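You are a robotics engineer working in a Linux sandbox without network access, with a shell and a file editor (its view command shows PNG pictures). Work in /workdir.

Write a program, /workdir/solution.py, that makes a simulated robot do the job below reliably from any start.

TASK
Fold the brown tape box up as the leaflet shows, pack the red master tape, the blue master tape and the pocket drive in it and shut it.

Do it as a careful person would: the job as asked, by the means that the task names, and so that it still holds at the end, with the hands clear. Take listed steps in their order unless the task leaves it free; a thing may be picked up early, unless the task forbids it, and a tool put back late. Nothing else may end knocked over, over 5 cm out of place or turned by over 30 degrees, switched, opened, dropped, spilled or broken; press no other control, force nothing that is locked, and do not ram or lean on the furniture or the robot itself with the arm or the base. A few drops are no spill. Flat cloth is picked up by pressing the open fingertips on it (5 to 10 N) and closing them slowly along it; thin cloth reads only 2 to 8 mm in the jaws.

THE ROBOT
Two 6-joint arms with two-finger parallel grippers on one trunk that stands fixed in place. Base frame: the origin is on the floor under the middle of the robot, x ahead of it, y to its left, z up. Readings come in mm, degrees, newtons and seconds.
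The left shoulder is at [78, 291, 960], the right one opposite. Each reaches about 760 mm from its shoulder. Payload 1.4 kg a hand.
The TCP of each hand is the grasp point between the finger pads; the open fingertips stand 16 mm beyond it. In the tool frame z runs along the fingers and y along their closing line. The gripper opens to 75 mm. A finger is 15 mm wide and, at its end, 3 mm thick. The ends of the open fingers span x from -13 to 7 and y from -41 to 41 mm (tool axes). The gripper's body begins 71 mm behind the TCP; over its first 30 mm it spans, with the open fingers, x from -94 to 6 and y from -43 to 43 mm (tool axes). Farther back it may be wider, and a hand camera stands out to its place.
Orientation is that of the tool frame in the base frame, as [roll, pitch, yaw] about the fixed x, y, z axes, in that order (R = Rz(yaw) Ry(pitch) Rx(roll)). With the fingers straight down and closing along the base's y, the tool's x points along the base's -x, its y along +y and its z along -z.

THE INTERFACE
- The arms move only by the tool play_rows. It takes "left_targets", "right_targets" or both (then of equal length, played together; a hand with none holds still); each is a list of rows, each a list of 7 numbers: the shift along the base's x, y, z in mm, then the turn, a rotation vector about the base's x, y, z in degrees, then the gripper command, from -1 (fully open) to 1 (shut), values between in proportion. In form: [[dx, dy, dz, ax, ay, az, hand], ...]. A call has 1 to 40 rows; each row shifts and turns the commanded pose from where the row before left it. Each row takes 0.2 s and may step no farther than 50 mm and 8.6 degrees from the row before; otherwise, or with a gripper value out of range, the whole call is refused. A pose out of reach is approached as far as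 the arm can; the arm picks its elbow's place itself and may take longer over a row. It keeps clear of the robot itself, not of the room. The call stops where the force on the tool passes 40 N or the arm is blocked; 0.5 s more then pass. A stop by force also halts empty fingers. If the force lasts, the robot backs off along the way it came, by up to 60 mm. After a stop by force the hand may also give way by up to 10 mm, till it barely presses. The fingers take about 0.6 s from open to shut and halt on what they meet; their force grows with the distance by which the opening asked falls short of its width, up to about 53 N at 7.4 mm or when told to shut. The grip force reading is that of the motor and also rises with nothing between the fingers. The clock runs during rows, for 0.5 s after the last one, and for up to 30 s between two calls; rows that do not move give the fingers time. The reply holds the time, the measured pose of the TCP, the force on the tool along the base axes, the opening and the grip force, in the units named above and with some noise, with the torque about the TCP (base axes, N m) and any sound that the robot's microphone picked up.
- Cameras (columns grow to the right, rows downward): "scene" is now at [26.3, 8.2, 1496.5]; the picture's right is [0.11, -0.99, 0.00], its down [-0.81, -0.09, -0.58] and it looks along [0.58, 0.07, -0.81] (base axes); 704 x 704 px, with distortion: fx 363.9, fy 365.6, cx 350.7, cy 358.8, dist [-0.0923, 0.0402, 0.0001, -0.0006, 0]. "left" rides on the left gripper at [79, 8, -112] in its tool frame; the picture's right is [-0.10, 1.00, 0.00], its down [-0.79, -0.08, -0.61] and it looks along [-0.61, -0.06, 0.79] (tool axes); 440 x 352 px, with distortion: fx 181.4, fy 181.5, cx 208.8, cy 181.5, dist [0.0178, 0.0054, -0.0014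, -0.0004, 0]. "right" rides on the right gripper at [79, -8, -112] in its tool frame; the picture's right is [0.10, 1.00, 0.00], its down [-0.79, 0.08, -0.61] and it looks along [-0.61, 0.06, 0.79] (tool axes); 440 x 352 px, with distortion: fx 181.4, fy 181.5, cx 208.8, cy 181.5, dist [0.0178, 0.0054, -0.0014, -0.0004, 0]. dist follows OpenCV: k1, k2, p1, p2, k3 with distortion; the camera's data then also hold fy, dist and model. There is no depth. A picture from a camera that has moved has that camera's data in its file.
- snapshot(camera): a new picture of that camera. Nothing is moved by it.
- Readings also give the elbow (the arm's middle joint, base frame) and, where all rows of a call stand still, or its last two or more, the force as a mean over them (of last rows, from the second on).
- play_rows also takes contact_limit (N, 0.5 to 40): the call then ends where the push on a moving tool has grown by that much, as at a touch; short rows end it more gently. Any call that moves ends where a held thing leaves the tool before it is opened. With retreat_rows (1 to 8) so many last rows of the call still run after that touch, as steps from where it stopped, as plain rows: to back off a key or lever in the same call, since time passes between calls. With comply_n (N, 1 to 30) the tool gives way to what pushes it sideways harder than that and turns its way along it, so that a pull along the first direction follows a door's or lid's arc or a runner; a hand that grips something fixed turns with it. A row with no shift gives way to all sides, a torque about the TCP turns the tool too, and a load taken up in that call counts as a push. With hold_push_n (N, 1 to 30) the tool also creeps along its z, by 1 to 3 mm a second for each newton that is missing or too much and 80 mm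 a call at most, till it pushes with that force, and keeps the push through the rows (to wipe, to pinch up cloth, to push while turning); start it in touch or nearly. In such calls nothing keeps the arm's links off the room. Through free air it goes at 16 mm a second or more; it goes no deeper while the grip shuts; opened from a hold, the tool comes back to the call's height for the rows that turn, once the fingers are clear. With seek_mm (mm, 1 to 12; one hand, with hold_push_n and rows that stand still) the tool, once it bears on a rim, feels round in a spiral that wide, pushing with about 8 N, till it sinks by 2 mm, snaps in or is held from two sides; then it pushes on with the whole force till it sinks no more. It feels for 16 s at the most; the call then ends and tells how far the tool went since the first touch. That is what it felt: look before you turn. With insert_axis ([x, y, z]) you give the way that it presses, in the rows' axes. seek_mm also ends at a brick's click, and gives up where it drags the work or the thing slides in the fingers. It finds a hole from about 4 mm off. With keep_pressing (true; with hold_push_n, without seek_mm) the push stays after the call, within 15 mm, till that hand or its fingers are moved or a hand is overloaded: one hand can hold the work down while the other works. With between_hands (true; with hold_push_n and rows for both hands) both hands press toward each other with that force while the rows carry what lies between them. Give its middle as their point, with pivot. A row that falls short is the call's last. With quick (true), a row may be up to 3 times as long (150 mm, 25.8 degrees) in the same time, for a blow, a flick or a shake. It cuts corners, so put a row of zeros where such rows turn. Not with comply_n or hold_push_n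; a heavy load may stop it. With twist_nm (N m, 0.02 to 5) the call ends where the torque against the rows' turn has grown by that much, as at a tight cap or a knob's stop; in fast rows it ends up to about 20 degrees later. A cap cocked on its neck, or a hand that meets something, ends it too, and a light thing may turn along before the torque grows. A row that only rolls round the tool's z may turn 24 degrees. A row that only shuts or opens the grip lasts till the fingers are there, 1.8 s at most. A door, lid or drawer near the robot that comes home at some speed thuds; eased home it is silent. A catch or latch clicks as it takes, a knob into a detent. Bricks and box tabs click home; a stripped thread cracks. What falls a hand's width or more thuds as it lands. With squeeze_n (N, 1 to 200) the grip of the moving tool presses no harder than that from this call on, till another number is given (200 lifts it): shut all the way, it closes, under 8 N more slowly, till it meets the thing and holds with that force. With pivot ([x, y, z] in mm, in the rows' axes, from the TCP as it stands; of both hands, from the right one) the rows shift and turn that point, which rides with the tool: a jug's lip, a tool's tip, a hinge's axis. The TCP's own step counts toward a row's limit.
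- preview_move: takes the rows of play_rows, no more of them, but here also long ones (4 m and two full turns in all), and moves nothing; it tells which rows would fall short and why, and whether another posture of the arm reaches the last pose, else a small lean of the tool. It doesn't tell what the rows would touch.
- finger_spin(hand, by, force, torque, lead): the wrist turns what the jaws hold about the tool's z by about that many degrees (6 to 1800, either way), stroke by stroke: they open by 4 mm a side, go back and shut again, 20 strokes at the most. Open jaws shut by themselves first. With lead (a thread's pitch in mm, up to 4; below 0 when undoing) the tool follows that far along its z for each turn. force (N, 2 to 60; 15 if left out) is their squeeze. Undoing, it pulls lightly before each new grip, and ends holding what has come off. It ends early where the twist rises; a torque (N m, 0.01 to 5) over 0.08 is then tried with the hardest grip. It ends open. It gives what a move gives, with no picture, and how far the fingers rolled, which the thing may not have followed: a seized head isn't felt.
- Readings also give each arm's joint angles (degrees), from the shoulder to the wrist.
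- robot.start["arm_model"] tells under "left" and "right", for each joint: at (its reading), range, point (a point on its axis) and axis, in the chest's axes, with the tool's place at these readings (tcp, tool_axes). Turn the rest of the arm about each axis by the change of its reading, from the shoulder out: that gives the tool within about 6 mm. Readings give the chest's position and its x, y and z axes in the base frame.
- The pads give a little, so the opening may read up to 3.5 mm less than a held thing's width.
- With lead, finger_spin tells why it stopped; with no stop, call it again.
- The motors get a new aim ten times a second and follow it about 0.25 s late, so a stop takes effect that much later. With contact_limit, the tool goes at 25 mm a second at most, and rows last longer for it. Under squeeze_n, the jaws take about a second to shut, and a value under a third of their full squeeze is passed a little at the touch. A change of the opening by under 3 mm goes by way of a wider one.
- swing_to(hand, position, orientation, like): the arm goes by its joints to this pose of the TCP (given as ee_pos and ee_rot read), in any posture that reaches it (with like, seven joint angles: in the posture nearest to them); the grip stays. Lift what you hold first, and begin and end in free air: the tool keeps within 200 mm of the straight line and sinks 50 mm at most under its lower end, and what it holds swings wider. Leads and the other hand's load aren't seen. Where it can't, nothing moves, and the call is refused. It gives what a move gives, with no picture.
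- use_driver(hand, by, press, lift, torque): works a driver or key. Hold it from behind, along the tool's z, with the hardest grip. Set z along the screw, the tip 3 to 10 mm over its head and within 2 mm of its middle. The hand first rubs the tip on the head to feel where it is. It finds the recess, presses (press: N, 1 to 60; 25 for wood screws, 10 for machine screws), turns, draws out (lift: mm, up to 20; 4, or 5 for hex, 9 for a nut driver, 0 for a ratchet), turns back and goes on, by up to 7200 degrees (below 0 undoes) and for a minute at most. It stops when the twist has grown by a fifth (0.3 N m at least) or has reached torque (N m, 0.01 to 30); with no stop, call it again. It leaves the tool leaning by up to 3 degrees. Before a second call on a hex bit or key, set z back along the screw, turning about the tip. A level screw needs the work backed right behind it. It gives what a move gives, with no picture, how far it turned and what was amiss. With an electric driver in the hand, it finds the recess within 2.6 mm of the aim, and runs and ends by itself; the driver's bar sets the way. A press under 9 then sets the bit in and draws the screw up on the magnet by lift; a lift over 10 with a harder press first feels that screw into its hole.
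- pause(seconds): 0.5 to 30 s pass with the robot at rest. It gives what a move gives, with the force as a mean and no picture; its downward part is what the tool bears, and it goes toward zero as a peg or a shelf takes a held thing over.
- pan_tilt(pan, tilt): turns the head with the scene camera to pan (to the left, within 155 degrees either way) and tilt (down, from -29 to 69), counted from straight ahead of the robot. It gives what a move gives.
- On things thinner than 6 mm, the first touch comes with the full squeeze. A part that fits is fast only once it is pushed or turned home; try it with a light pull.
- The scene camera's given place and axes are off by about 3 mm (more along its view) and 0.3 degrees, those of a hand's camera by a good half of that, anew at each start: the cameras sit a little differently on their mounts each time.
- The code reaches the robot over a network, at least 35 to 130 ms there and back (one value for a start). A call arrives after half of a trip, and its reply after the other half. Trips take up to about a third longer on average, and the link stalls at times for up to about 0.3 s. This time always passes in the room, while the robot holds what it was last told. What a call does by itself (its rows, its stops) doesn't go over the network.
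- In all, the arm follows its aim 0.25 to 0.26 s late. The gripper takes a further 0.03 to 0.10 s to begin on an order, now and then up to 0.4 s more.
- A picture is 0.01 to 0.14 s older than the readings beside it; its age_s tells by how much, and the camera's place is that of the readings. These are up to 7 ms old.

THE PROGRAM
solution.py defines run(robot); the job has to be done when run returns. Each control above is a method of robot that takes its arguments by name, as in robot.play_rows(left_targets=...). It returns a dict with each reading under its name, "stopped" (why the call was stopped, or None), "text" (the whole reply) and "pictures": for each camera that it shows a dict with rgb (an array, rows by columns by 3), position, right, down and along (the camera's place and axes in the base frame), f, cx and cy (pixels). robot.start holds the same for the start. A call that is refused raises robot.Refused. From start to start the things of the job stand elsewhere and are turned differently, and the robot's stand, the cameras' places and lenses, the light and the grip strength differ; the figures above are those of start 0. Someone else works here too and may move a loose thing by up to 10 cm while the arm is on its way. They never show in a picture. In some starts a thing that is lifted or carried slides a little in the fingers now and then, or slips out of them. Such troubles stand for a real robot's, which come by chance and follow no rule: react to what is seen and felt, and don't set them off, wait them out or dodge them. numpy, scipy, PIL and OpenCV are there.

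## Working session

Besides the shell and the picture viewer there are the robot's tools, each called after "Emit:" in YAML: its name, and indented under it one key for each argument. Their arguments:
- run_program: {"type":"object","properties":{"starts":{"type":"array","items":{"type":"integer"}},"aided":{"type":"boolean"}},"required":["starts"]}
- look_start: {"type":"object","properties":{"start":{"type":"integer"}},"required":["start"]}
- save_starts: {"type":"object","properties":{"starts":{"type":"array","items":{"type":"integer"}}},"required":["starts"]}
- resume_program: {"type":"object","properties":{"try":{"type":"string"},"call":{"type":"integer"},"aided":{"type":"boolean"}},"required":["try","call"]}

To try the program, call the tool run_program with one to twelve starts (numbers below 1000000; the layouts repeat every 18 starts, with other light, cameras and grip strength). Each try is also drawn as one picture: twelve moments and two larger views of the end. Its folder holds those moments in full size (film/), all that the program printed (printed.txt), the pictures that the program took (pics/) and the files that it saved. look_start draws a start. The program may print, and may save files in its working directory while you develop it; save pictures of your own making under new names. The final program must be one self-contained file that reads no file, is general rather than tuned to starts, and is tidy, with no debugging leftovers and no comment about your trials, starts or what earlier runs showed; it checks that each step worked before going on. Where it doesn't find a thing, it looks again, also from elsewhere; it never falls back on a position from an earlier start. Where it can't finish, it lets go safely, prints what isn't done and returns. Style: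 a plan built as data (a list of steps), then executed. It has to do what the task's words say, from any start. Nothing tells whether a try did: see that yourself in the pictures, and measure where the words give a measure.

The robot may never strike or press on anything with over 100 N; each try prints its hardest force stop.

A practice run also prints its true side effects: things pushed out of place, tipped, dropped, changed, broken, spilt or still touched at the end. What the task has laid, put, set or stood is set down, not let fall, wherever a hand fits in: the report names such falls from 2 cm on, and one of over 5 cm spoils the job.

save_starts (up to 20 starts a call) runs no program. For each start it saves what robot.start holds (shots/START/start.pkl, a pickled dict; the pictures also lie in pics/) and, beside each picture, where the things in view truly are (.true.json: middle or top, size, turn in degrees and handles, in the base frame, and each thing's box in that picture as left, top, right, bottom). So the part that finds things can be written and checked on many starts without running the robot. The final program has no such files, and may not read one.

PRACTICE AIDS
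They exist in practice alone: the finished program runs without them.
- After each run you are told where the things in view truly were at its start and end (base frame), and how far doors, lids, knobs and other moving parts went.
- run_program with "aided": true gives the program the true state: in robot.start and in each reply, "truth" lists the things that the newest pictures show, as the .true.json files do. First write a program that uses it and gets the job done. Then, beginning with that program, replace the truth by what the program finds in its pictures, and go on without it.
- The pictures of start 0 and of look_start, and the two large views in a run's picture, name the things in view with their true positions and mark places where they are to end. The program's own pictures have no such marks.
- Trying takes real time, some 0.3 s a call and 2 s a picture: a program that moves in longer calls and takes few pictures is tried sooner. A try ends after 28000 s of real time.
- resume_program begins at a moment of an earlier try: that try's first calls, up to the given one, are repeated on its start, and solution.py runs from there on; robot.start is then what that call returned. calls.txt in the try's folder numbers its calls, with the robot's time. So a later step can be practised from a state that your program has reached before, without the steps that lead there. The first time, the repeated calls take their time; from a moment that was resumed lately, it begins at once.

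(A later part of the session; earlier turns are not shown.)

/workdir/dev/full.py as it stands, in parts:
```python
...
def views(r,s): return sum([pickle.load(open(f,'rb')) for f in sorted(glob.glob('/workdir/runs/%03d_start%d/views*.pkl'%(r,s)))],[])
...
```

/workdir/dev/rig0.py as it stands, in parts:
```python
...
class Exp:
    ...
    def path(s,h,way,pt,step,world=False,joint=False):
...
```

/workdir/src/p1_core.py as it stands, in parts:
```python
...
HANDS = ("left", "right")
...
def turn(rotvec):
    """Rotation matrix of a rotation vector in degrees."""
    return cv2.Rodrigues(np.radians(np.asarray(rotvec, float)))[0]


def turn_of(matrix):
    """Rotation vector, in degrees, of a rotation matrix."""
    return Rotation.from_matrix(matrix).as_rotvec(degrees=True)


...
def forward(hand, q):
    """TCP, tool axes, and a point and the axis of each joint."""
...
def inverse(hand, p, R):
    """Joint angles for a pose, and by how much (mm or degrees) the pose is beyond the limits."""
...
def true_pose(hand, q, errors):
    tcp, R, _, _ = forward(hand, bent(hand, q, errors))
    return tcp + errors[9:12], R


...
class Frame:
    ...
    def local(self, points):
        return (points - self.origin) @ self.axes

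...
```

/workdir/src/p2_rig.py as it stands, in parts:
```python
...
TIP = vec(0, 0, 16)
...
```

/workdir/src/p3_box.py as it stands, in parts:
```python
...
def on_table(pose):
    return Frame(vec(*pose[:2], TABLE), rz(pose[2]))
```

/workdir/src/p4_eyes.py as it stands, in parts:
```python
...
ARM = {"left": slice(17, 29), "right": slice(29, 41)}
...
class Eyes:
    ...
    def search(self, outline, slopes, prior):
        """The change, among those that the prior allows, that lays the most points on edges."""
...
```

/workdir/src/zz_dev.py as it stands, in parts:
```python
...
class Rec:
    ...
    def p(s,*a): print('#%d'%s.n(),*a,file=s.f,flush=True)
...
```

```bash
cd /workdir; for s in 50 53; do echo "--- $s"; cut -c1-150 runs/051_start$s/log.txt | grep -v '^#[0-9]* item s' | grep -v ' ear ' | sed -n '/far side t/,$p' | grep -v 'look s  ' ; done
```

```text
--- 50
#29 ===== fold up the far side t=50 
#38   lift from 0 tilt 53: w 66>9 [-1  0 -3] box(336,69,0)8/0 fS=8
#49   lift from 6 tilt 53: w 64>47 [-4  1 -1] box(328,68,0)7/0 fS=59
#60   lift from 28 tilt 53: w 64>40 [-1 -1 -1] box(317,67,0)6/0 fS=89
#71   lift from 48 tilt 53: w 60>15 [-3  1  0] box(321,67,0)6/0 fS=136 fFE=-4 fBE=-4
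#80   over from 79 w 26/25 box(320,67,0)6/0 fS=141 fFE=-13 fBE=-13
#86 look l  far side 82 0.91 0.75 s17 n158 d[10.8  5.9  0.4] fS:98/82
#86 ===== fold up the near side t=161 fS=82 fFE=1 fBE=1
#94   moved box(391,124,0)21/0 
#103   lift from 0 tilt 51: w 68>11 [6 1 1] box(389,122,0)21/0 nS=13
#109 look l  near side 10 0.76 0.86 s1 n121 d[1.7 4.9 1. ] nS:10/13
#114   lift from 10 tilt 51: w 67>45 [ 6 -1  3] box(405,131,0)23/0 nS=59
#120 look l  near side 31 0.59 0.81 s6 n109 d[0.9 4.  0.3] 
#130   lift from 29 tilt 49: w 65>40 [4 0 2] box(424,136,0)25/0 nS=83
#136 look l  near side 49 0.56 0.75 s11 n106 d[0.3 5.1 0.3] nS:49/44
#146   lift from 44 tilt 47: w 59>14 [3 2 1] box(435,135,0)26/0 nS=130
#152 look l  near side 75 0.55 0.66 s3 n153 d[2.3 5.2 0.4] 
#155   over from 75 w 25/24 box(435,136,0)26/0 nS=143 nFE=-18 nBE=-18
#161 ===== fold in the ears t=288 box(436,136,0)26/0 nS=83 nFE=-2 nBE=-2
#164 look l    0.57 0.77 s1 n182 d[3.2 5.6 0.5] 
#169   moved box(403,122,1)6/0 
#202 ===== roll and lock the front wall t=406 box(400,122,1)7/0 nS=84 nFE=83 BW=-0
#209 lifted l want [-64 -95  58] is [-62 -96  57] F [-1  1 -1] w2 box(400,120,21)7/9 nFE=90 
#210 under r want [ -10 -188   12] is [  -9 -190   10] F [ 3 -1 -1] w0 box(391,127,22)10/10 nS=82 nFE=87 
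#216 square l want [-35  45   1] is [-43  46   0] F [-2  0 24] w57 box(390,129,0)10/0 nS=91 FW=6 nFE=83 WT=3 IW=3 
#217 up r want [-10 -97  93] is [-10 -90 101] F [-1 -2  0] w62 FW=90 nFE=90 WT=7 IW=6 fS=81 fFE=91 
#218 f[0. 0.] r want [-10 -80  94] is [-10 -73  95] F [ 2 -3  2] w62 WT=21 IW=14 fFE=92 
#219 f[-0. -0.] r want [-10 -67  85] is [-10 -62  83] F [-2 -3  3] w62 WT=40 fFE=95 
#220 f[0. 0.] r want [-10 -60  72] is [ -9 -57  70] F [-1  0  5] w62 WT=54 IW=16 fFE=98 
#221 f[-0. -0.] r want [-10 -57  61] is [-10 -57  53] F [1 1 4] w60 FW=86 WT=80 fS=87 fFE=92 
#222 f[-0.  1.] r want [-10 -58  50] is [ -9 -58  52] F [-1 -1  6] w54 IW=18 
#223 f[0. 0.] r want [-10 -99  38] is [ -10 -102   30] F [-2 -3  6] w44 FW=88 WT=98 IW=20 fS=90 fFE=90 
#224   (left the tool)
#225 f[0. 1.] r want [-10 -99  24] is [ -10 -101   25] F [-2 -4  6] w35 IW=37 
#226   (left the tool)
#227 f[0. 0.] r want [-10 -99  14] is [  -9 -102   18] F [-1 -3  6] w25 IW=57 
#228 f[ 0. -0.] r want [-10 -99  10] is [  -9 -100   19] F [-2 -6  7] w22 WT=96 IW=64 
#229 f[ 0. -2.] r want [-10 -99  10] is [  -9 -100   18] F [ 4 -1 10] w22 box(390,130,0)10/0  
#230 f[ 0. -3.] r want [-10 -99  10] is [  -9 -100   18] F [-1 -6 10] w22  
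#231 shut r want [-10 -99  10] is [ -9 -97  20] F [-2 -5  2] w13 FW=90 WT=70 IW=102 fS=88 
#235 shut r want [-10 -99  10] is [ -8 -99  18] F [ 0 -3  3] w8 box(391,130,0)10/0 WT=76 IW=104 
#239 shut r want [-10 -99  10] is [ -9 -99  16] F [-1 -5  3] w9 WT=83 IW=98 
#241 off r want [-10 -95  80] is [-12 -93  77] F [5 4 0] w26  
#242 top r want [-10 -81  48] is [-12 -83  43] F [-1  3 17] w0 IW=96 
#248 ===== fold up the far wing t=484 
#257   lift from 0 tilt 53: w 57>11 [-3 -1  0] box(390,130,1)10/0 fW=13
#267   lift from 12 tilt 53: w 53>14 [-4  1  3] box(382,125,1)11/0 fW=9
#277   lift from 10 tilt 53: w 42>13 [-4  0  3] box(376,117,1)13/0 
#292   lift from 10 tilt 49: w 42>14 [-6  2  5] box(371,107,1)16/0 fW=5
#307   lift from 9 tilt 43: w 61>20 [-4  1  3] box(368,102,1)18/0 fW=22
#316   moved box(386,18,1)8/0 fW=18
#326   lift from 16 tilt 53: w 59>38 [-3 -1  2] box(379,15,1)10/0 fW=71
#342   lift from 36 tilt 53: w 52>15 [-3  0  2] fW=137
#351   over from 78 w 18/19 box(379,14,1)10/0 fW=153
#357 ===== fold up the near wing t=680 fW=90
#365   moved box(462,3,1)12/0 
#374   lift from 0 tilt 49: w 63>11 [4 0 2] box(461,3,1)12/0 IW=97 nW=12
#385   lift from 12 tilt 49: w 64>39 [ 6 -3  2] box(483,-1,1)10/0 nW=63
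#401   lift from 36 tilt 43: w 49>15 [ 6 -2  1] box(488,-2,1)10/0 nW=129
#407 look l  near wing 75 0.67 0.61 s1 n164 d[6.4 3.1 0.8] nW:75/72
#410   over from 75 w 19/19 box(492,-3,1)10/0 nW=150
#416 look l  near wing 90 0.74 0.76 s1 n176 d[8.  4.8 1.1] nW:90/87
#416 ===== fold up the flap t=789 nW=87
#425   lift from 0 tilt 53: w 57>14 [ 4  7 -1] box(491,2,1)10/0 fl=12
#431 look l  flap 8 0.67 0.84 s1 n166 d[7.6 5.4 0.6] fl:8/12
#436   lift from 8 tilt 53: w 62>37 [ 3  5 -1] box(494,-8,1)10/0 fl=69
#442 look l  flap 33 0.70 0.80 s0 n152 d[8.4 3.9 0.8] fl:33/36
#447   lift from 33 tilt 53: w 53>17 [4 7 1] box(493,-4,1)10/0 fl=135
#453 look l  flap 72 0.75 0.80 s1 n197 d[8.2 5.3 0.6] fl:72/76
#456   over from 72 w 13/14 box(493,-5,1)10/0 fl=158
#462 look l  flap 96 0.77 0.72 s3 n229 d[8.9 1.7 0.8] fl:96/92
#462 ===== pack the pocket drive t=879 box(493,-5,0)10/0 fl=92
#465 look l    0.59 0.64 s1 n238 d[8.5 2.3 1. ] 
#470   moved box(391,13,0)0/0 
#476 item r pocket drive 0.63 [ 515. -250.   94.] [ 6.8 -0.   3. ]
#479 grasp r want [ 114 -266    6] is [ 113 -266    5] F [0 0 2] w50  
#485 put r want [ 0 46  9] is [-5 46  8] F [ 0 -1  2] w50  
#486 ===== pack the red tape t=933 
#492 item r red tape 0.41 [ 437. -345.   23.] [ 14.8 -11.8  25. ]
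#495 grasp r want [  35 -359    6] is [  37 -361   16] F [0 0 7] w0  
#502 item r red tape 0.55 [ 438. -320.   17.] [ 7.3 -0.2 -3. ]
#505 grasp r want [  35 -334    6] is [  33 -334    6] F [0 0 1] w57  
#509 look r    0.97 0.93 s6 n208 d[9.1 2.5 0.4] 
#511 put r want [ 36 -32   9] is [ 33 -31   9] F [2 1 2] w57  
#512 ===== pack the blue tape t=980 
#518 item r blue tape 0.60 [ 291. -293.  134.] [ 7.8 -3.5 -2. ]
#521 grasp r want [-113 -305    6] is [-114 -306    6] F [1 1 1] w57  
#525 look r    0.92 0.86 s1 n182 d[10.3  2.5  0.4] 
#527 put r want [-36 -32   9] is [-39 -32   8] F [-1  0  4] w57  
#528 ===== shut the lid t=1010 box(390,13,0)0/0 
#531 look r    0.76 0.85 s3 n298 d[11.2  0.4  0. ] WT:73/82
#532 clamp r want [  0 -94  32] is [ -3 -97  26] F [0 0 6] w9 box(390,14,0)0/0  
#535 look l    0.74 0.85 s2 n200 d[11.7 -1.5 -0.2] 
#536 flap up l want [-20 214 202] is [-30 220 193] F [ 3  0 -1] w2 box(389,14,1)1/0 nS=89 lid=38 fl=73 
#537 flap off l want [-20 292 142] is [-26 294 133] F [0 0 0] w34 box(391,16,0)-1/0 lid=13 fl=90 
#538 under l want [-10 300  26] is [-16 299  18] F [ 1  1 -1] w0 BW=6 
#539 up l want [-10  93 207] is [-17  93 200] F [-1  1  0] w0 box(391,16,1)-1/0 BW=28 lid=79 
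#540 118 l want [-10  27 191] is [-14  51 196] F [-1 12 11] w0 box(396,-8,0)0/0 nBE=99 fBE=100 
#542 down l want [-10 -11 165] is [-18 -11 156] F [-4  3 -1] w0 box(398,-99,0)3/0 nBE=84 BW=25 lid=83 
#543 down l want [-10 -36 133] is [-18 -34 125] F [-2  2  0] w0 box(400,-134,0)5/0 BW=22 lid=85 
#544 down l want [-10 -48 109] is [-17 -45 105] F [1 1 3] w0 box(402,-152,0)5/0 BW=18 fBE=86 lid=88 
#547 down l want [-10 -54  91] is [-10 -56 100] F [-4  4  6] w0 box(406,-164,0)5/0 nBE=87 
#548 down l want [-10 -56  81] is [ -5 -61  98] F [-4  4  8] w0 box(408,-169,0)5/0 nBE=91 
#551 down l want [-10 -58  70] is [  1 -67  96] F [-5  5 10] w0 box(411,-175,0)4/0 nBE=92 
#552 down l want [-10 -59  56] is [  6 -73  94] F [-4  7 13] w0 box(415,-183,0)5/0 fBE=93 
#553 press l want [-10 -59  56] is [  7 -72  92] F [-3  5 17] w0 box(415,-183,0)4/0 nBE=94 
#554 press l want [-10 -59  56] is [  8 -73  89] F [-4  6 22] w0 box(416,-184,0)4/0 nW=86 
#557 TROUBLE a move was stopped: stopped in row 8 (left hand): the arm was blocked (hand on something outside); the commanded pose is now the measured
#562 look s FAILED overview  0.35 0.52 s0 n584 d[201. 453.  -4.] 
#564 look s FAILED overview  0.34 0.54 s0 n583 d[201. 453.  -4.] 
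#564 TROUBLE the box is not to be seen 
#566 END 
#566 wall 890 sim 1077.9
--- 53
#36 ===== fold up the far side t=78 box(494,72,0)3/0 
#45   moved box(422,123,0)0/0 
#54   lift from 0 tilt 53: w 65>9 [ 3 -4  0] box(425,123,0)0/0 fS=6
#64   lift from 9 tilt 53: w 66>10 [ 0 -1  2] box(421,123,0)0/0 fS=15
#75   lift from 16 tilt 53: w 54>43 [ 2 -2  2] box(414,123,0)-1/0 fS=73
#86   lift from 38 tilt 53: w 56>12 [-3  2  1] box(415,123,0)-1/0 fS=136 fBE=-4 fFE=-4
#95   over from 77 w 26/25 box(413,124,0)-2/0 fS=138 fBE=-7 fFE=-7
#101 look l  far side 82 0.79 0.67 s10 n187 d[ 4.4 -1.3  0.2] fS:98/82
#104   over from 82 w 23/23 fS=135 fBE=-2 fFE=-2
#110 look l  far side 81 0.87 0.68 s2 n159 d[ 1.  -1.   0.2] fS:95/81
#110 ===== fold up the near side t=230 fS=81
#118   moved box(455,131,1)21/0 
#127   lift from 0 tilt 37: w 69>12 [ 2 -2  1] box(456,130,0)21/0 nS=15
#138   lift from 13 tilt 35: w 70>45 [ 1 -1  2] box(469,136,0)22/0 nS=56
#149   lift from 27 tilt 35: w 66>39 [ 1 -1  2] box(479,142,0)24/0 nS=71
#160   lift from 37 tilt 33: w 53>14 [ 3 -2  2] box(476,141,0)23/0 nS=121
#172   stopped stopped in row 12 (left hand): the force on the to box(498,147,0)26/0 nS=69
#188   stopped stopped in row 12 (left hand): the force on the to box(512,152,0)28/0 
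#196   moved box(452,127,1)21/0 
#204   over from 71 w 23/22 box(462,127,0)23/0 nS=147 nBE=-28 nFE=-28
#208   stopped stopped in row 2 (left hand): the force on the too box(479,131,0)25/0 nS=85 nBE=-10 nFE=-10
#218 ===== fold in the ears t=407 
#221 look l FAILED   0.25 0.18 s0 n127 d[ 0.3  0.  -0.1] 
#221 look l FAILED   0.35 0.54 s8 n175 d[ 0.3  0.  -0.1] 
#221 TROUBLE the box is not where it was 
#234   moved box(414,129,1)-1/0 
#241 look l    0.59 0.70 s3 n170 d[-2.9  0.3  1.4] 
#267 ===== roll and lock the front wall t=540 box(415,130,1)-1/0 nS=86 nFE=83
#274 lifted l want [-64 -95  58] is [-62 -96  55] F [-2  2 -1] w2 box(413,127,20)-1/9 nFE=90 
#275 under r want [ -10 -188   12] is [  -6 -191   10] F [ 0 -2  0] w0 box(404,135,22)3/10 nS=84 nFE=86 
#279 look l    0.45 0.72 s13 n207 d[ 0.2 -9.   1.1] 
#281 square l want [-35  45   1] is [-40  47   2] F [-2 -1 23] w56 box(404,139,0)3/0 nS=91 nFE=83 FW=6 WT=3 IW=2 
#282 up r want [-10 -97  93] is [-12 -90 100] F [-1 -2  1] w62 nFE=90 FW=84 WT=8 IW=7 fS=80 fFE=88 
#283 f[0. 0.] r want [-10 -80  94] is [-11 -69  97] F [ 1 -2  2] w62 FW=91 WT=14 IW=12 fFE=92 
#284 f[-1. -1.] r want [-10 -67  85] is [-10 -60  87] F [ 0 -1  4] w62 WT=30 IW=14 fFE=94 
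#285 f[0. 0.] r want [-10 -60  72] is [ -9 -56  74] F [-3 -1  7] w62 WT=47 IW=16 fFE=97 
#286 f[-0. -1.] r want [-10 -57  61] is [ -8 -54  54] F [-1  1  5] w60 FW=86 WT=80 IW=19 fS=87 fFE=91 
#287 f[-1.  0.] r want [-10 -58  50] is [ -9 -55  47] F [-1  0  4] w54 WT=90 IW=21 fS=90 fFE=89 
#288 f[0. 0.] r want [-10 -99  38] is [ -9 -94  33] F [-1 -1  4] w44 FW=87 WT=92 IW=28 
#289 f[0. 0.] r want [-10 -99  24] is [ -9 -90  20] F [-4 -2  6] w35 WT=97 IW=43 
#290 f[0. 1.] r want [-10 -99  14] is [ -9 -88  18] F [-4 -4  5] w28 FW=89 IW=55 
#291 f[ 0. -0.] r want [-10 -99  10] is [ -8 -87  18] F [-2 -3  6] w22 IW=63 
#292 f[ 0. -1.] r want [-10 -99  10] is [ -8 -87  18] F [ 3 -1  6] w22  
#293 f[ 0. -3.] r want [-10 -99  10] is [ -8 -87  18] F [0 0 8] w22  
#294 shut r want [-10 -99  10] is [ -8 -85  19] F [-1 -3  2] w14 WT=74 IW=97 
#298 shut r want [-10 -99  10] is [ -7 -88  17] F [-2  0  3] w9 WT=78 IW=102 
#302 shut r want [-10 -99  10] is [ -7 -88  16] F [-1 -1  1] w9 WT=82 IW=98 
#304 off r want [-10 -94  80] is [-14 -94  76] F [ 2  2 -1] w26  
#305 top r want [-10 -81  48] is [-10 -83  52] F [-1  1 18] w0 WT=89 IW=90 
#311 ===== fold up the far wing t=617 box(405,139,0)3/0 
#320   lift from 0 tilt 53: w 61>12 [ 0 -1 -1] box(406,139,1)3/0 fW=6
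#330   lift from 4 tilt 53: w 65>13 [-3 -1  0] box(402,137,1)4/0 fW=18
#343   stopped stopped in row 26 (left hand): the arm was blocked box(386,137,1)4/0 fW=33
#348 look l  far wing 31 0.87 0.43 s1 n146 d[-2.  -0.3  0.3] 
#353 look l  far wing 30 0.90 0.52 s1 n148 d[-2.2 -0.   0.4] 
#358   lift from 30 tilt 53: w 60>15 [ 1 -1  2] box(376,132,1)6/0 fW=126
#372   over from 71 w 18/19 box(376,132,1)7/0 fW=154
#378 look l  far wing 90 0.63 0.59 s1 n157 d[-1.5 -1.5 -0.4] 
#378 ===== fold up the near wing t=735 fW=90
#381 look l    0.57 0.74 s2 n234 d[-2.4 -3.3 -0.1] 
#386   moved box(507,10,0)11/0 
#396   lift from 1 tilt 39: w 64>12 [2 1 1] box(507,8,1)11/0 nW=17
#402 look l  near wing 17 0.83 0.83 s1 n166 d[-0.8 -2.2  0.4] nW:10/17
#407   lift from 17 tilt 39: w 68>37 [2 1 1] box(515,6,1)9/0 nW=64
#423   lift from 33 tilt 35: w 72>17 [ 2 -1  0] box(515,6,1)8/0 nW=120
#429 look l  near wing 69 0.80 0.79 s1 n188 d[-1.2 -2.7  0. ] nW:69/66
#432   over from 69 w 18/19 box(521,6,1)8/0 nW=156
#438 ===== fold up the flap t=844 box(526,5,1)8/0 nW=90
#447   lift from 0 tilt 53: w 62>13 [2 0 0] box(525,6,1)8/0 fl=15
#453 look l  flap 15 0.92 0.89 s1 n164 d[-0.1 -1.9 -0.3] fl:3/15
#458   lift from 15 tilt 53: w 67>37 [3 0 1] box(527,-8,1)8/0 fl=74
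#469   lift from 38 tilt 53: w 58>17 [1 0 2] box(527,-6,1)8/0 fl=138
#475 look l  flap 72 0.67 0.90 s1 n198 d[-0.2 -1.1 -0.5] fl:72/78
#478   over from 72 w 13/14 box(527,-4,1)8/0 fl=160
#487   over from 95 w 10/11 box(526,-3,1)8/0 fl=166
#493 look l  flap 103 0.78 0.86 s2 n239 d[-0.  -3.5 -0.3] fl:103/99
#493 ===== pack the pocket drive t=953 box(526,-3,0)8/0 fl=99
#501   moved box(421,19,1)-1/0 
#507 item r pocket drive 0.23 [ 490. -422.  123.] [ -68.9 -214.    16. ]
#513 item r pocket drive 0.31 [ 489. -419.  125.] [ -70.4 -211.2   18. ]
#519 item r pocket drive 0.13 [ 466. -398.    5.] [ -93.  -189.9   78. ]
#525 item r pocket drive 0.19 [ 465. -398.    4.] [ -93.7 -189.6   77. ]
#531 item r pocket drive 0.28 [ 488. -422.  118.] [ -71.  -214.3   11. ]
#537 item r pocket drive 0.33 [ 489. -425.  117.] [ -70.2 -216.7   10. ]
#540 item r pocket drive 0.41 [ 463. -409.  128.] [ -96.3 -201.2   21. ]
#543 item r pocket drive 0.43 [ 466. -409.  137.] [ -92.7 -201.    30. ]
#546 grasp r want [  51 -425    6] is [  56 -424   17] F [ 1 -1  6] w0  
#550 TROUBLE the pocket drive could not be picked up 
#561 item r pocket drive 0.38 [ 529. -364.  110.] [ -29.9 -156.1    3. ]
#564 grasp r want [ 114 -379    6] is [ 113 -380   17] F [0 0 4] w0  
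#571 item r pocket drive 0.39 [ 544. -364.  108.] [ -14.6 -156.1    1. ]
#574 grasp r want [ 129 -379    6] is [ 128 -379   16] F [-1  0  4] w0  
#581 item r pocket drive 0.36 [ 546. -360.  118.] [ -13.4 -152.2   11. ]
#584 grasp r want [ 130 -375    6] is [ 126 -374   17] F [-2  0  5] w0  
#591 item r pocket drive 0.37 [ 546. -374.   96.] [ -12.7 -165.9  -11. ]
#594 grasp r want [ 131 -388    6] is [ 130 -388   17] F [-1  0  4] w0  
#601 item r pocket drive 0.31 [ 545. -373.   98.] [ -13.8 -165.2   -9. ]
#607 item r pocket drive 0.33 [ 545. -372.  102.] [ -13.8 -164.1   -5. ]
#610 grasp r want [ 130 -386    6] is [ 127 -386   17] F [0 1 5] w0  
#617 item r pocket drive 0.31 [ 506. -384.  106.] [ -52.8 -175.5   -1. ]
#623 item r pocket drive 0.46 [ 521. -381.  105.] [ -37.5 -173.1   -2. ]
#623 TROUBLE the pocket drive could not be picked up 
#625 END 
#625 wall 911 sim 1200.9
```

```bash
cd /workdir; cat > dev/calls.py <<'EOF'
import sys;sys.path.insert(0,'/workdir/dev')
from full import *
def calls(r,s,want):
    L=pickle.load(open('/workdir/runs/%03d_start%d/log.pkl'%(r,s),'rb'));jq=lambda o,h:np.array(o[h+'_joint angles'])[[0,1,3,4,5,6]]
    V=[d for d in views(r,s) if 'found' in d]
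    P={h:list(forward(h,jq(L[0][2],h))[:2]) for h in HANDS}
    for n,(name,k,o) in enumerate(L):
        if name=='play_rows':
            import re
            m=re.search(r'row (\d+)',str(o.get('stopped')));upto=int(m[1]) if m else 99
            for h in HANDS:
                rows=k.get(h+'_targets') or []
                for row in rows[:upto]: P[h]=[P[h][0]+row[:3],turn(row[3:6])@P[h][1]]
                if rows and (n in want or (not want and o.get('stopped'))):
                    d=[d for d in V if d['n']<=n][-1];q=jq(o,h);t,Rr=true_pose(h,q,d['state'][ARM[h]]);b=on_table(d['state'][:3]);qo=inverse(h,*P[h])[0]
                    print(s,'#%d'%n,h[0],'%d/%d'%(min(upto,len(rows)),len(rows)),str(o.get('stopped'))[30:52],'tip',b.local(t+Rr@TIP).round().astype(int),'q',q.round().astype(int),'ord-q',(qo-q).round().astype(int),'lag',(P[h][0]-forward(h,q)[0]).round().astype(int),'F',np.round(o[h+'_contact_force']).astype(int),'w%.0f'%o[h+'_grip_width'])
            if o.get('stopped'):
                for h in HANDS: P[h]=list(forward(h,jq(o,h))[:2])
        if name=='swing_to':
            h=k['hand'];P[h]=[np.array(k['position']),Rotation.from_euler('xyz',k['orientation'],degrees=True).as_matrix()]
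if __name__=='__main__':
    for a in sys.argv[2:]:
        s,*w=a.split(':');calls(int(sys.argv[1]),int(s),[n for x in w for p in [list(map(int,x.split('-')))] for n in range(p[0],p[-1]+1)])
EOF
python3 dev/calls.py 51 36 38 45 48 53 38:33-34:54-55:82-83 45:56-59 48:33-36
```

```text
36 #90 l 26/26  the arm was blocked ( tip [88 10 16] q [ 31  40 138 -47  97 -84] ord-q [ 0  3  2 12 -1  2] lag [-63  29 -61] F [ 1  0 -1] w10
36 #112 l 26/26  the arm was blocked ( tip [89  8 16] q [ 31  41 138 -47  98 -84] ord-q [ 0  3  2 13 -2  2] lag [-64  30 -62] F [ 0  0 -1] w9
36 #124 l 26/26  the arm was blocked ( tip [97  8 27] q [ 31  40 139 -50  98 -84] ord-q [ 0  3  3 14 -3  2] lag [-74  34 -73] F [0 0 2] w42
36 #136 l 26/26  the arm was blocked ( tip [86  9 19] q [ 32  41 144 -57  98 -85] ord-q [ 0  3  3 16 -3  3] lag [-75  34 -72] F [ 1 -1  0] w13
36 #147 l 38/38  the arm was blocked ( tip [75 10 22] q [ 31  30 139 -25  96 -84] ord-q [ 0  3  3 17 -5  3] lag [-97  42 -64] F [2 0 1] w22
36 #163 l 40/40  the arm was blocked;  tip [73  9 23] q [ 32  26 145 -28  95 -84] ord-q [ 0  4  3 18 -4  3] lag [-98  46 -62] F [ 1 -1  1] w25
36 #296 r 1/1  the held thing left t tip [-10 -68  26] q [42 60 58 56 83 38] ord-q [0 0 0 1 2 0] lag [ -4 -10  -6] F [3 2 1] w47
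38 #34 r 25/29 : the force on the too tip [ -78 -363    5] q [   1   43   95   32   87 -100] ord-q [-4  0  5  3  2 -2] lag [-50 -33 -21] F [1 0 2] w0
38 #83 r 19/29 : the force on the too tip [-109 -377    2] q [ -1  52  78  52  89 -95] ord-q [-3 -1  6 -2  2 -2] lag [-24 -26 -10] F [-2 -1  2] w0
45 #58 l 13/26  the force on the tool tip [109   9  17] q [ 34  30 122  11  97 -67] ord-q [ 1  2 10 -5 -2  2] lag [-58  21 -41] F [0 1 0] w57
45 #91 l 12/40  the force on the tool tip [76 10 19] q [ 41  22 144 -12 105 -64] ord-q [ 1  6  7  3 -7  3] lag [-78  38 -54] F [0 0 0] w42
48 #35 l 11/26  the force on the tool tip [109  10  10] q [ 30  42  99  26  95 -79] ord-q [ 1  1 12 -5 -3  2] lag [-66  18 -50] F [0 0 1] w55
48 #78 l 20/40  the held thing left t tip [70  8 20] q [ 36  28 139 -24 104 -77] ord-q [ 0  4  3 17 -7  3] lag [-90  40 -66] F [ 2 -1  2] w24
48 #93 l 14/40  the force on the tool tip [44 11 15] q [ 38  23 143 -15 104 -77] ord-q [-1  5  5  4 -6  3] lag [-62  34 -52] F [-2 -1  7] w36
48 #248 r 1/1  the held thing left t tip [-10 -79  29] q [42 63 52 60 83 38] ord-q [0 1 0 0 0 0] lag [ -7  -1 -13] F [-1  1  2] w47
48 #325 r 3/6  the force on the tool tip [  2 -89  29] q [45 78 22 81 97 44] ord-q [ -2  -5  22 -14  -6  -2] lag [-13 -16 -44] F [-3 -3  0] w47
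53 #169 l 12/38  the force on the tool tip [-62 -11  15] q [ 23  72  42  83  68 -43] ord-q [ -1   9  -2 -11   4  -6] lag [ 31  13 -80] F [ 2 -1  2] w36
53 #185 l 12/39  the force on the tool tip [-63 -14  17] q [ 22  73  38  82  68 -41] ord-q [ -2   9  -1 -10   4  -6] lag [ 23  20 -79] F [ 4 -2  2] w53
53 #205 l 2/12 the force on the tool  tip [-53 -18  14] q [ 24  72  44  83  63 -45] ord-q [  2   1   7 -11   6  -2] lag [  2   5 -47] F [-4  2  3] w28
53 #340 l 26/26  the arm was blocked ( tip [ 89 254  28] q [-11  36 154 -69  83 -93] ord-q [-1  3  3 16 -1  2] lag [-82 -15 -82] F [2 0 2] w37
38 #33 r 3/3  tip [  71 -290   44] q [ 16  63  47  57  89 -87] ord-q [ 0  0  0 -1  0  0] lag [3 0 3] F [-3 -2  0] w0
38 #34 r 25/29 : the force on the too tip [ -78 -363    5] q [   1   43   95   32   87 -100] ord-q [-4  0  5  3  2 -2] lag [-50 -33 -21] F [1 0 2] w0
38 #54 r 3/3  tip [-192 -404    3] q [ -13   38  105   35   87 -110] ord-q [ 0  0  1  2 -1  0] lag [-17   5  -7] F [3 0 3] w0
38 #55 r 5/5  tip [-189 -410   46] q [ -13   32  102   42   88 -109] ord-q [0 0 0 0 0 0] lag [ 2 -2  4] F [ 1  0 -1] w0
38 #82 r 3/3  tip [  -4 -340   51] q [  8  59  53  64  88 -87] ord-q [0 1 0 0 0 0] lag [-1 -1 -5] F [2 1 0] w0
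38 #83 r 19/29 : the force on the too tip [-109 -377    2] q [ -1  52  78  52  89 -95] ord-q [-3 -1  6 -2  2 -2] lag [-24 -26 -10] F [-2 -1  2] w0
45 #56 l 6/6  tip [110   9   2] q [ 30  46  91  48  88 -70] ord-q [ 0  5  2 -6 -3 -1] lag [ -8  -3 -44] F [-5  1 21] w74
45 #57 l 4/4  tip [111   8   1] q [ 30  46  92  48  89 -70] ord-q [ 0  5  2 -4 -3 -1] lag [-17   1 -40] F [ 1 -2 18] w63
45 #58 l 13/26  the force on the tool tip [109   9  17] q [ 34  30 122  11  97 -67] ord-q [ 1  2 10 -5 -2  2] lag [-58  21 -41] F [0 1 0] w57
45 #59 l 12/12  tip [117   8  85] q [ 33  22 114  28  96 -68] ord-q [ 0 -1  0  0  0  0] lag [4 0 5] F [ 0  0 -1] w75
48 #33 l 6/6  tip [110   9  -1] q [ 28  58  68  59  90 -80] ord-q [ 0  6  3 -5 -4 -1] lag [-20  -1 -55] F [-5  3 18] w74
48 #34 l 4/4  tip [110   8  -2] q [ 28  58  69  58  90 -80] ord-q [ 0  5  3 -3 -4  0] lag [-27   2 -49] F [ 2  0 16] w63
48 #35 l 11/26  the force on the tool tip [109  10  10] q [ 30  42  99  26  95 -79] ord-q [ 1  1 12 -5 -3  2] lag [-66  18 -50] F [0 0 1] w55
48 #36 l 12/12  tip [116   7  76] q [ 30  36  91  40  94 -79] ord-q [ 0 -1  0 -1  1  0] lag [4 2 6] F [-1  0 -1] w75
```

```bash
cd /workdir; cat > /tmp/b2.py <<'EOF'
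import sys;sys.path.insert(0,'/workdir/dev')
from full import *
import re
rows_=[]
for r,s in [(51,36),(51,45),(51,48),(51,50),(51,53),(50,22),(50,32),(50,35)]:
    L=pickle.load(open('/workdir/runs/%03d_start%d/log.pkl'%(r,s),'rb'));jq=lambda o,h:np.array(o[h+'_joint angles'])[[0,1,3,4,5,6]]
    P={h:list(forward(h,jq(L[0][2],h))[:2]) for h in HANDS}
    for n,(name,k,o) in enumerate(L):
        if name=='play_rows':
            m=re.search(r'row (\d+)',str(o.get('stopped')));upto=int(m[1]) if m else 99
            for h in HANDS:
                rows=k.get(h+'_targets') or []
                for row in rows[:upto]: P[h]=[P[h][0]+row[:3],turn(row[3:6])@P[h][1]]
                t,Rr=forward(h,jq(o,h))[:2];lag=np.linalg.norm(P[h][0]-t)
                if rows and lag>84 and 'force' not in str(o.get('stopped')):
                    still=0
                    for row in rows[:upto][::-1]:
                        if np.abs(row[:6]).max()>.3: break
                        still+=1
                    rows_.append((('blocked' in str(o.get('stopped'))),s,n,round(lag),round(np.linalg.norm(turn_of(P[h][1]@Rr.T))),len(rows),min(upto,len(rows)),still,jq(o,h).round().astype(int).tolist(),P[h][0].round().astype(int).tolist(),round(o['time']-L[n-1][2].get('time',0)-.2*min(upto,len(rows)),1)))
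            if o.get('stopped'):
                for h in HANDS: P[h]=list(forward(h,jq(o,h))[:2])
        if name=='swing_to':
            h=k['hand'];P[h]=[np.array(k['position']),Rotation.from_euler('xyz',k['orientation'],degrees=True).as_matrix()]
B=[x for x in rows_ if x[0]];N=[x for x in rows_ if not x[0]]
for x in B: print(*x)
print(len(N))
for x in sorted(N,key=lambda x:-x[3])[:8]+[x for x in N if x[1]==36][:5]+sorted(N,key=lambda x:x[8][3])[:8]: print(*x)
EOF
python3 /tmp/b2.py; python3 - <<'EOF'
import pickle
L=pickle.load(open('/workdir/runs/051_start36/log.pkl','rb'))
print(L[90][2]['text'][:600]);print(L[163][2]['stopped'])
EOF
```

```text
True 36 90 93 18 26 26 3 [31, 40, 138, -47, 97, -84] [398, 165, 699] 1.1
True 36 112 94 18 26 26 3 [31, 41, 138, -47, 98, -84] [400, 163, 698] 1.1
True 36 124 109 21 26 26 3 [31, 40, 139, -50, 98, -84] [390, 166, 697] 1.1
True 36 136 109 22 26 26 3 [32, 41, 144, -57, 98, -85] [369, 175, 690] 1.1
True 36 147 124 24 38 38 24 [31, 30, 139, -25, 96, -84] [332, 188, 707] 1.7
True 36 163 125 25 40 40 24 [32, 26, 145, -28, 95, -84] [310, 201, 710] 1.2
True 50 555 124 19 8 8 0 [45, 50, 60, 56, 91, 43] [358, -30, 757] 0.9
True 53 340 117 23 26 26 3 [-11, 36, 154, -69, 83, -93] [368, 386, 716] 1.1
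True 35 165 131 25 39 39 24 [34, 36, 121, -12, 113, -54] [368, 168, 708] 1.2
True 35 180 134 27 39 39 24 [40, 27, 138, -22, 112, -56] [304, 180, 714] 1.1
38
False 45 116 119 8 39 39 24 [41, 16, 147, 0, 98, -65] [216, 220, 719] -5.3
False 48 78 119 24 40 20 4 [36, 28, 139, -24, 104, -77] [327, 179, 716] 0.5
False 48 272 113 19 17 17 0 [29, 49, 88, 19, 43, 34] [375, -8, 729] 0.6
False 22 77 111 21 39 39 24 [43, 36, 119, 1, 120, -38] [327, 137, 705] 0.7
False 22 314 108 22 39 39 24 [-4, 16, 165, -38, 97, -83] [246, 361, 724] 0.7
False 32 73 105 21 40 40 24 [56, 34, 124, -1, 122, -35] [276, 97, 711] 0.6
False 45 107 104 21 39 39 24 [44, 21, 157, -28, 106, -64] [234, 209, 716] 0.6
False 36 320 103 18 17 17 0 [29, 47, 94, 16, 46, 34] [363, -17, 728] 0.6
False 36 31 85 16 29 29 2 [9, 48, 115, -30, 78, -95] [537, -272, 708] 0.6
False 36 227 98 18 39 39 24 [24, 69, 55, 86, 64, -48] [425, 118, 700] 0.7
False 36 320 103 18 17 17 0 [29, 47, 94, 16, 46, 34] [363, -17, 728] 0.6
False 22 290 86 18 26 26 3 [-6, 38, 167, -81, 96, -87] [321, 379, 726] 0.7
False 22 291 86 18 10 10 10 [-6, 38, 167, -81, 96, -87] [321, 379, 726] 0.6
False 53 357 89 18 26 26 3 [-12, 38, 161, -73, 82, -92] [342, 384, 714] 0.6
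False 53 358 89 18 10 10 10 [-12, 38, 161, -73, 82, -92] [342, 384, 714] 0.7
False 22 265 85 17 26 26 3 [-10, 34, 162, -69, 89, -92] [335, 384, 722] 1.2
False 48 68 85 17 26 26 3 [38, 39, 146, -54, 108, -81] [364, 168, 707] 0.6
False 48 69 85 17 10 10 10 [38, 39, 146, -54, 108, -81] [364, 168, 707] 0.6
False 48 57 91 18 26 26 3 [36, 37, 142, -50, 107, -81] [385, 163, 715] 0.6
time: 214.1
left_ee_pos: [461.3, 135.1, 760.0]
left_ee_rot: [131.3, 0.2, 68.3]
left_contact_force: [0.9, -0.4, -0.9]
left_mean force: [2.5, -1.16, 7.96]
left_torque: [-0.04, -0.03, -0.01]
left_grip_width: 10.3
left_grasp_force: 0.1
left_joint angles: [30.6, 40.0, 0.0, 138.2, -46.6, 96.6, -83.9]
left_elbow: [225.3, 203.2, 1159.7]
right_ee_pos: [190.4, -436.9, 1008.2]
right_ee_rot: [180.0, 0.5, 178.3]
right_contact_force: [0.5, -0.7, 0.1]
right_mean force: [0.08, -0.21, 0.14]
right_torque: [0.0, 0.04, 0.0]
right_grip_width: 75.1
right_grasp_force: 0.1
right_joint angles: [-38.7, -10.9, 0.0, 107.
stopped in row 40 (left hand): the arm was blocked; the commanded pose is now the measured one
```

```bash
cd /workdir; python3 - <<'EOF'
import pickle
L=pickle.load(open('/workdir/runs/051_start45/log.pkl','rb'))
for n in (116,132): o=L[n][2];print({k:v for k,v in o.items() if k=='stopped' or 'reach' in k or 'short' in k}, o['text'][-330:])
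EOF
python3 dev/calls.py 51 45:115-117; grep -n "dragged\|pressed\|slid" runs/051_start53/log.txt runs/050_start35/log.txt | cut -c1-150 | head -24
```

```text
{'stopped': None, 'left hand out of reach, approached as far as the arm can': "row 7 (row 7: the arm would meet the robot's body; short by 4.0 mm and 1.0 degrees)"} nt angles: [-30.8, -1.1, 0.0, 96.2, 83.2, 91.2, -28.3]
right_elbow: [73.3, -308.1, 1222.4]
left joints allow a turn about the tool's z of: [0.0, -60.0]
chest position: [-0.3, -0.3, 960.0]
chest axes: [[1.0, 0.0, 0.0003], [0.0, 1.0, 0.0002], [-0.0003, -0.0002, 1.0]]
head pan, tilt: [1.1, 66.5]
stops so far: 2, the hardest at 40 N
{'stopped': None, 'left hand out of reach, approached as far as the arm can': "row 2 (row 2: the arm would meet the robot's body; short by 5.0 mm and 0.0 degrees)"} t angles: [-30.8, -0.7, 0.0, 94.1, 83.3, 91.2, -28.3]
right_elbow: [72.4, -306.5, 1223.2]
left joints allow a turn about the tool's z of: [0.0, -220.0]
chest position: [-0.2, -0.4, 960.0]
chest axes: [[1.0, 0.0, 0.0002], [0.0, 1.0, 0.0002], [-0.0002, -0.0002, 1.0]]
head pan, tilt: [1.1, 66.5]
stops so far: 2, the hardest at 40 N
45 #115 l 6/6  tip [79 10  3] q [ 34  32 116  37  88 -70] ord-q [ 0  3  2 -7 -2  0] lag [  1  -6 -26] F [-6  1 18] w74
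45 #116 l 39/39  tip [64 14 13] q [ 41  16 147   0  98 -65] ord-q [  6   7  18 -16   0   6] lag [-94  51 -51] F [ 0  0 27] w65
45 #117 l 12/12  tip [ 1 26 45] q [ 40   4 145  26  93 -64] ord-q [  6  -8  16 -12   5   4] lag [-34  21 -16] F [0 0 0] w75
runs/051_start53/log.txt:6:#26   dragged blue tape [ 485. -409.  109.]
runs/051_start53/log.txt:10:#36   dragged pocket drive [ 480. -399.  121.]
runs/050_start35/log.txt:5:#21 pressed r want [ 591 -220   16] is [ 590 -217   18] F [0 0 8] w0  
runs/050_start35/log.txt:6:#22 slid r want [ 485 -389   16] is [ 486 -390   18] F [2 0 6] w0  
runs/050_start35/log.txt:9:#32 pressed r want [ 729 -129   16] is [ 727 -127   17] F [2 0 6] w0  
runs/050_start35/log.txt:10:#33 slid r want [ 541 -200   16] is [ 530 -199    2] F [2 2 2] w0  
runs/050_start35/log.txt:12:#43 pressed r want [ 729 -130   16] is [ 726 -127   16] F [0 1 6] w0  
runs/050_start35/log.txt:13:#44 slid r want [ 541 -200   16] is [ 530 -200    1] F [3 0 2] w0  
runs/050_start35/log.txt:16:#54 pressed r want [ 731 -130   16] is [ 731 -127   16] F [2 1 6] w0  
runs/050_start35/log.txt:17:#55 slid r want [ 544 -199   16] is [ 534 -199    2] F [3 1 2] w0  
runs/050_start35/log.txt:21:#65 pressed r want [ 713 -142   16] is [ 711 -139   16] F [1 1 6] w0  
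runs/050_start35/log.txt:22:#66 slid r want [ 524 -208   16] is [ 523 -208   17] F [3 2 4] w0 box(496,72,1)4/0  
runs/050_start35/log.txt:25:#76 pressed l want [490 112   1] is [488 111  -2] F [ 1  1 11] w71 box(496,72,0)4/0  
runs/050_start35/log.txt:26:#77 slid l want [398 178   1] is [394 182   0] F [ 5 -2 11] w71 box(436,116,0)5/0  
runs/050_start35/log.txt:28:#87 pressed l want [428 157   1] is [427 155  -1] F [ 0  0 12] w70  
runs/050_start35/log.txt:29:#88 slid l want [398 178   1] is [396 178   1] F [ 4 -2  9] w70 box(420,130,0)5/0  
```

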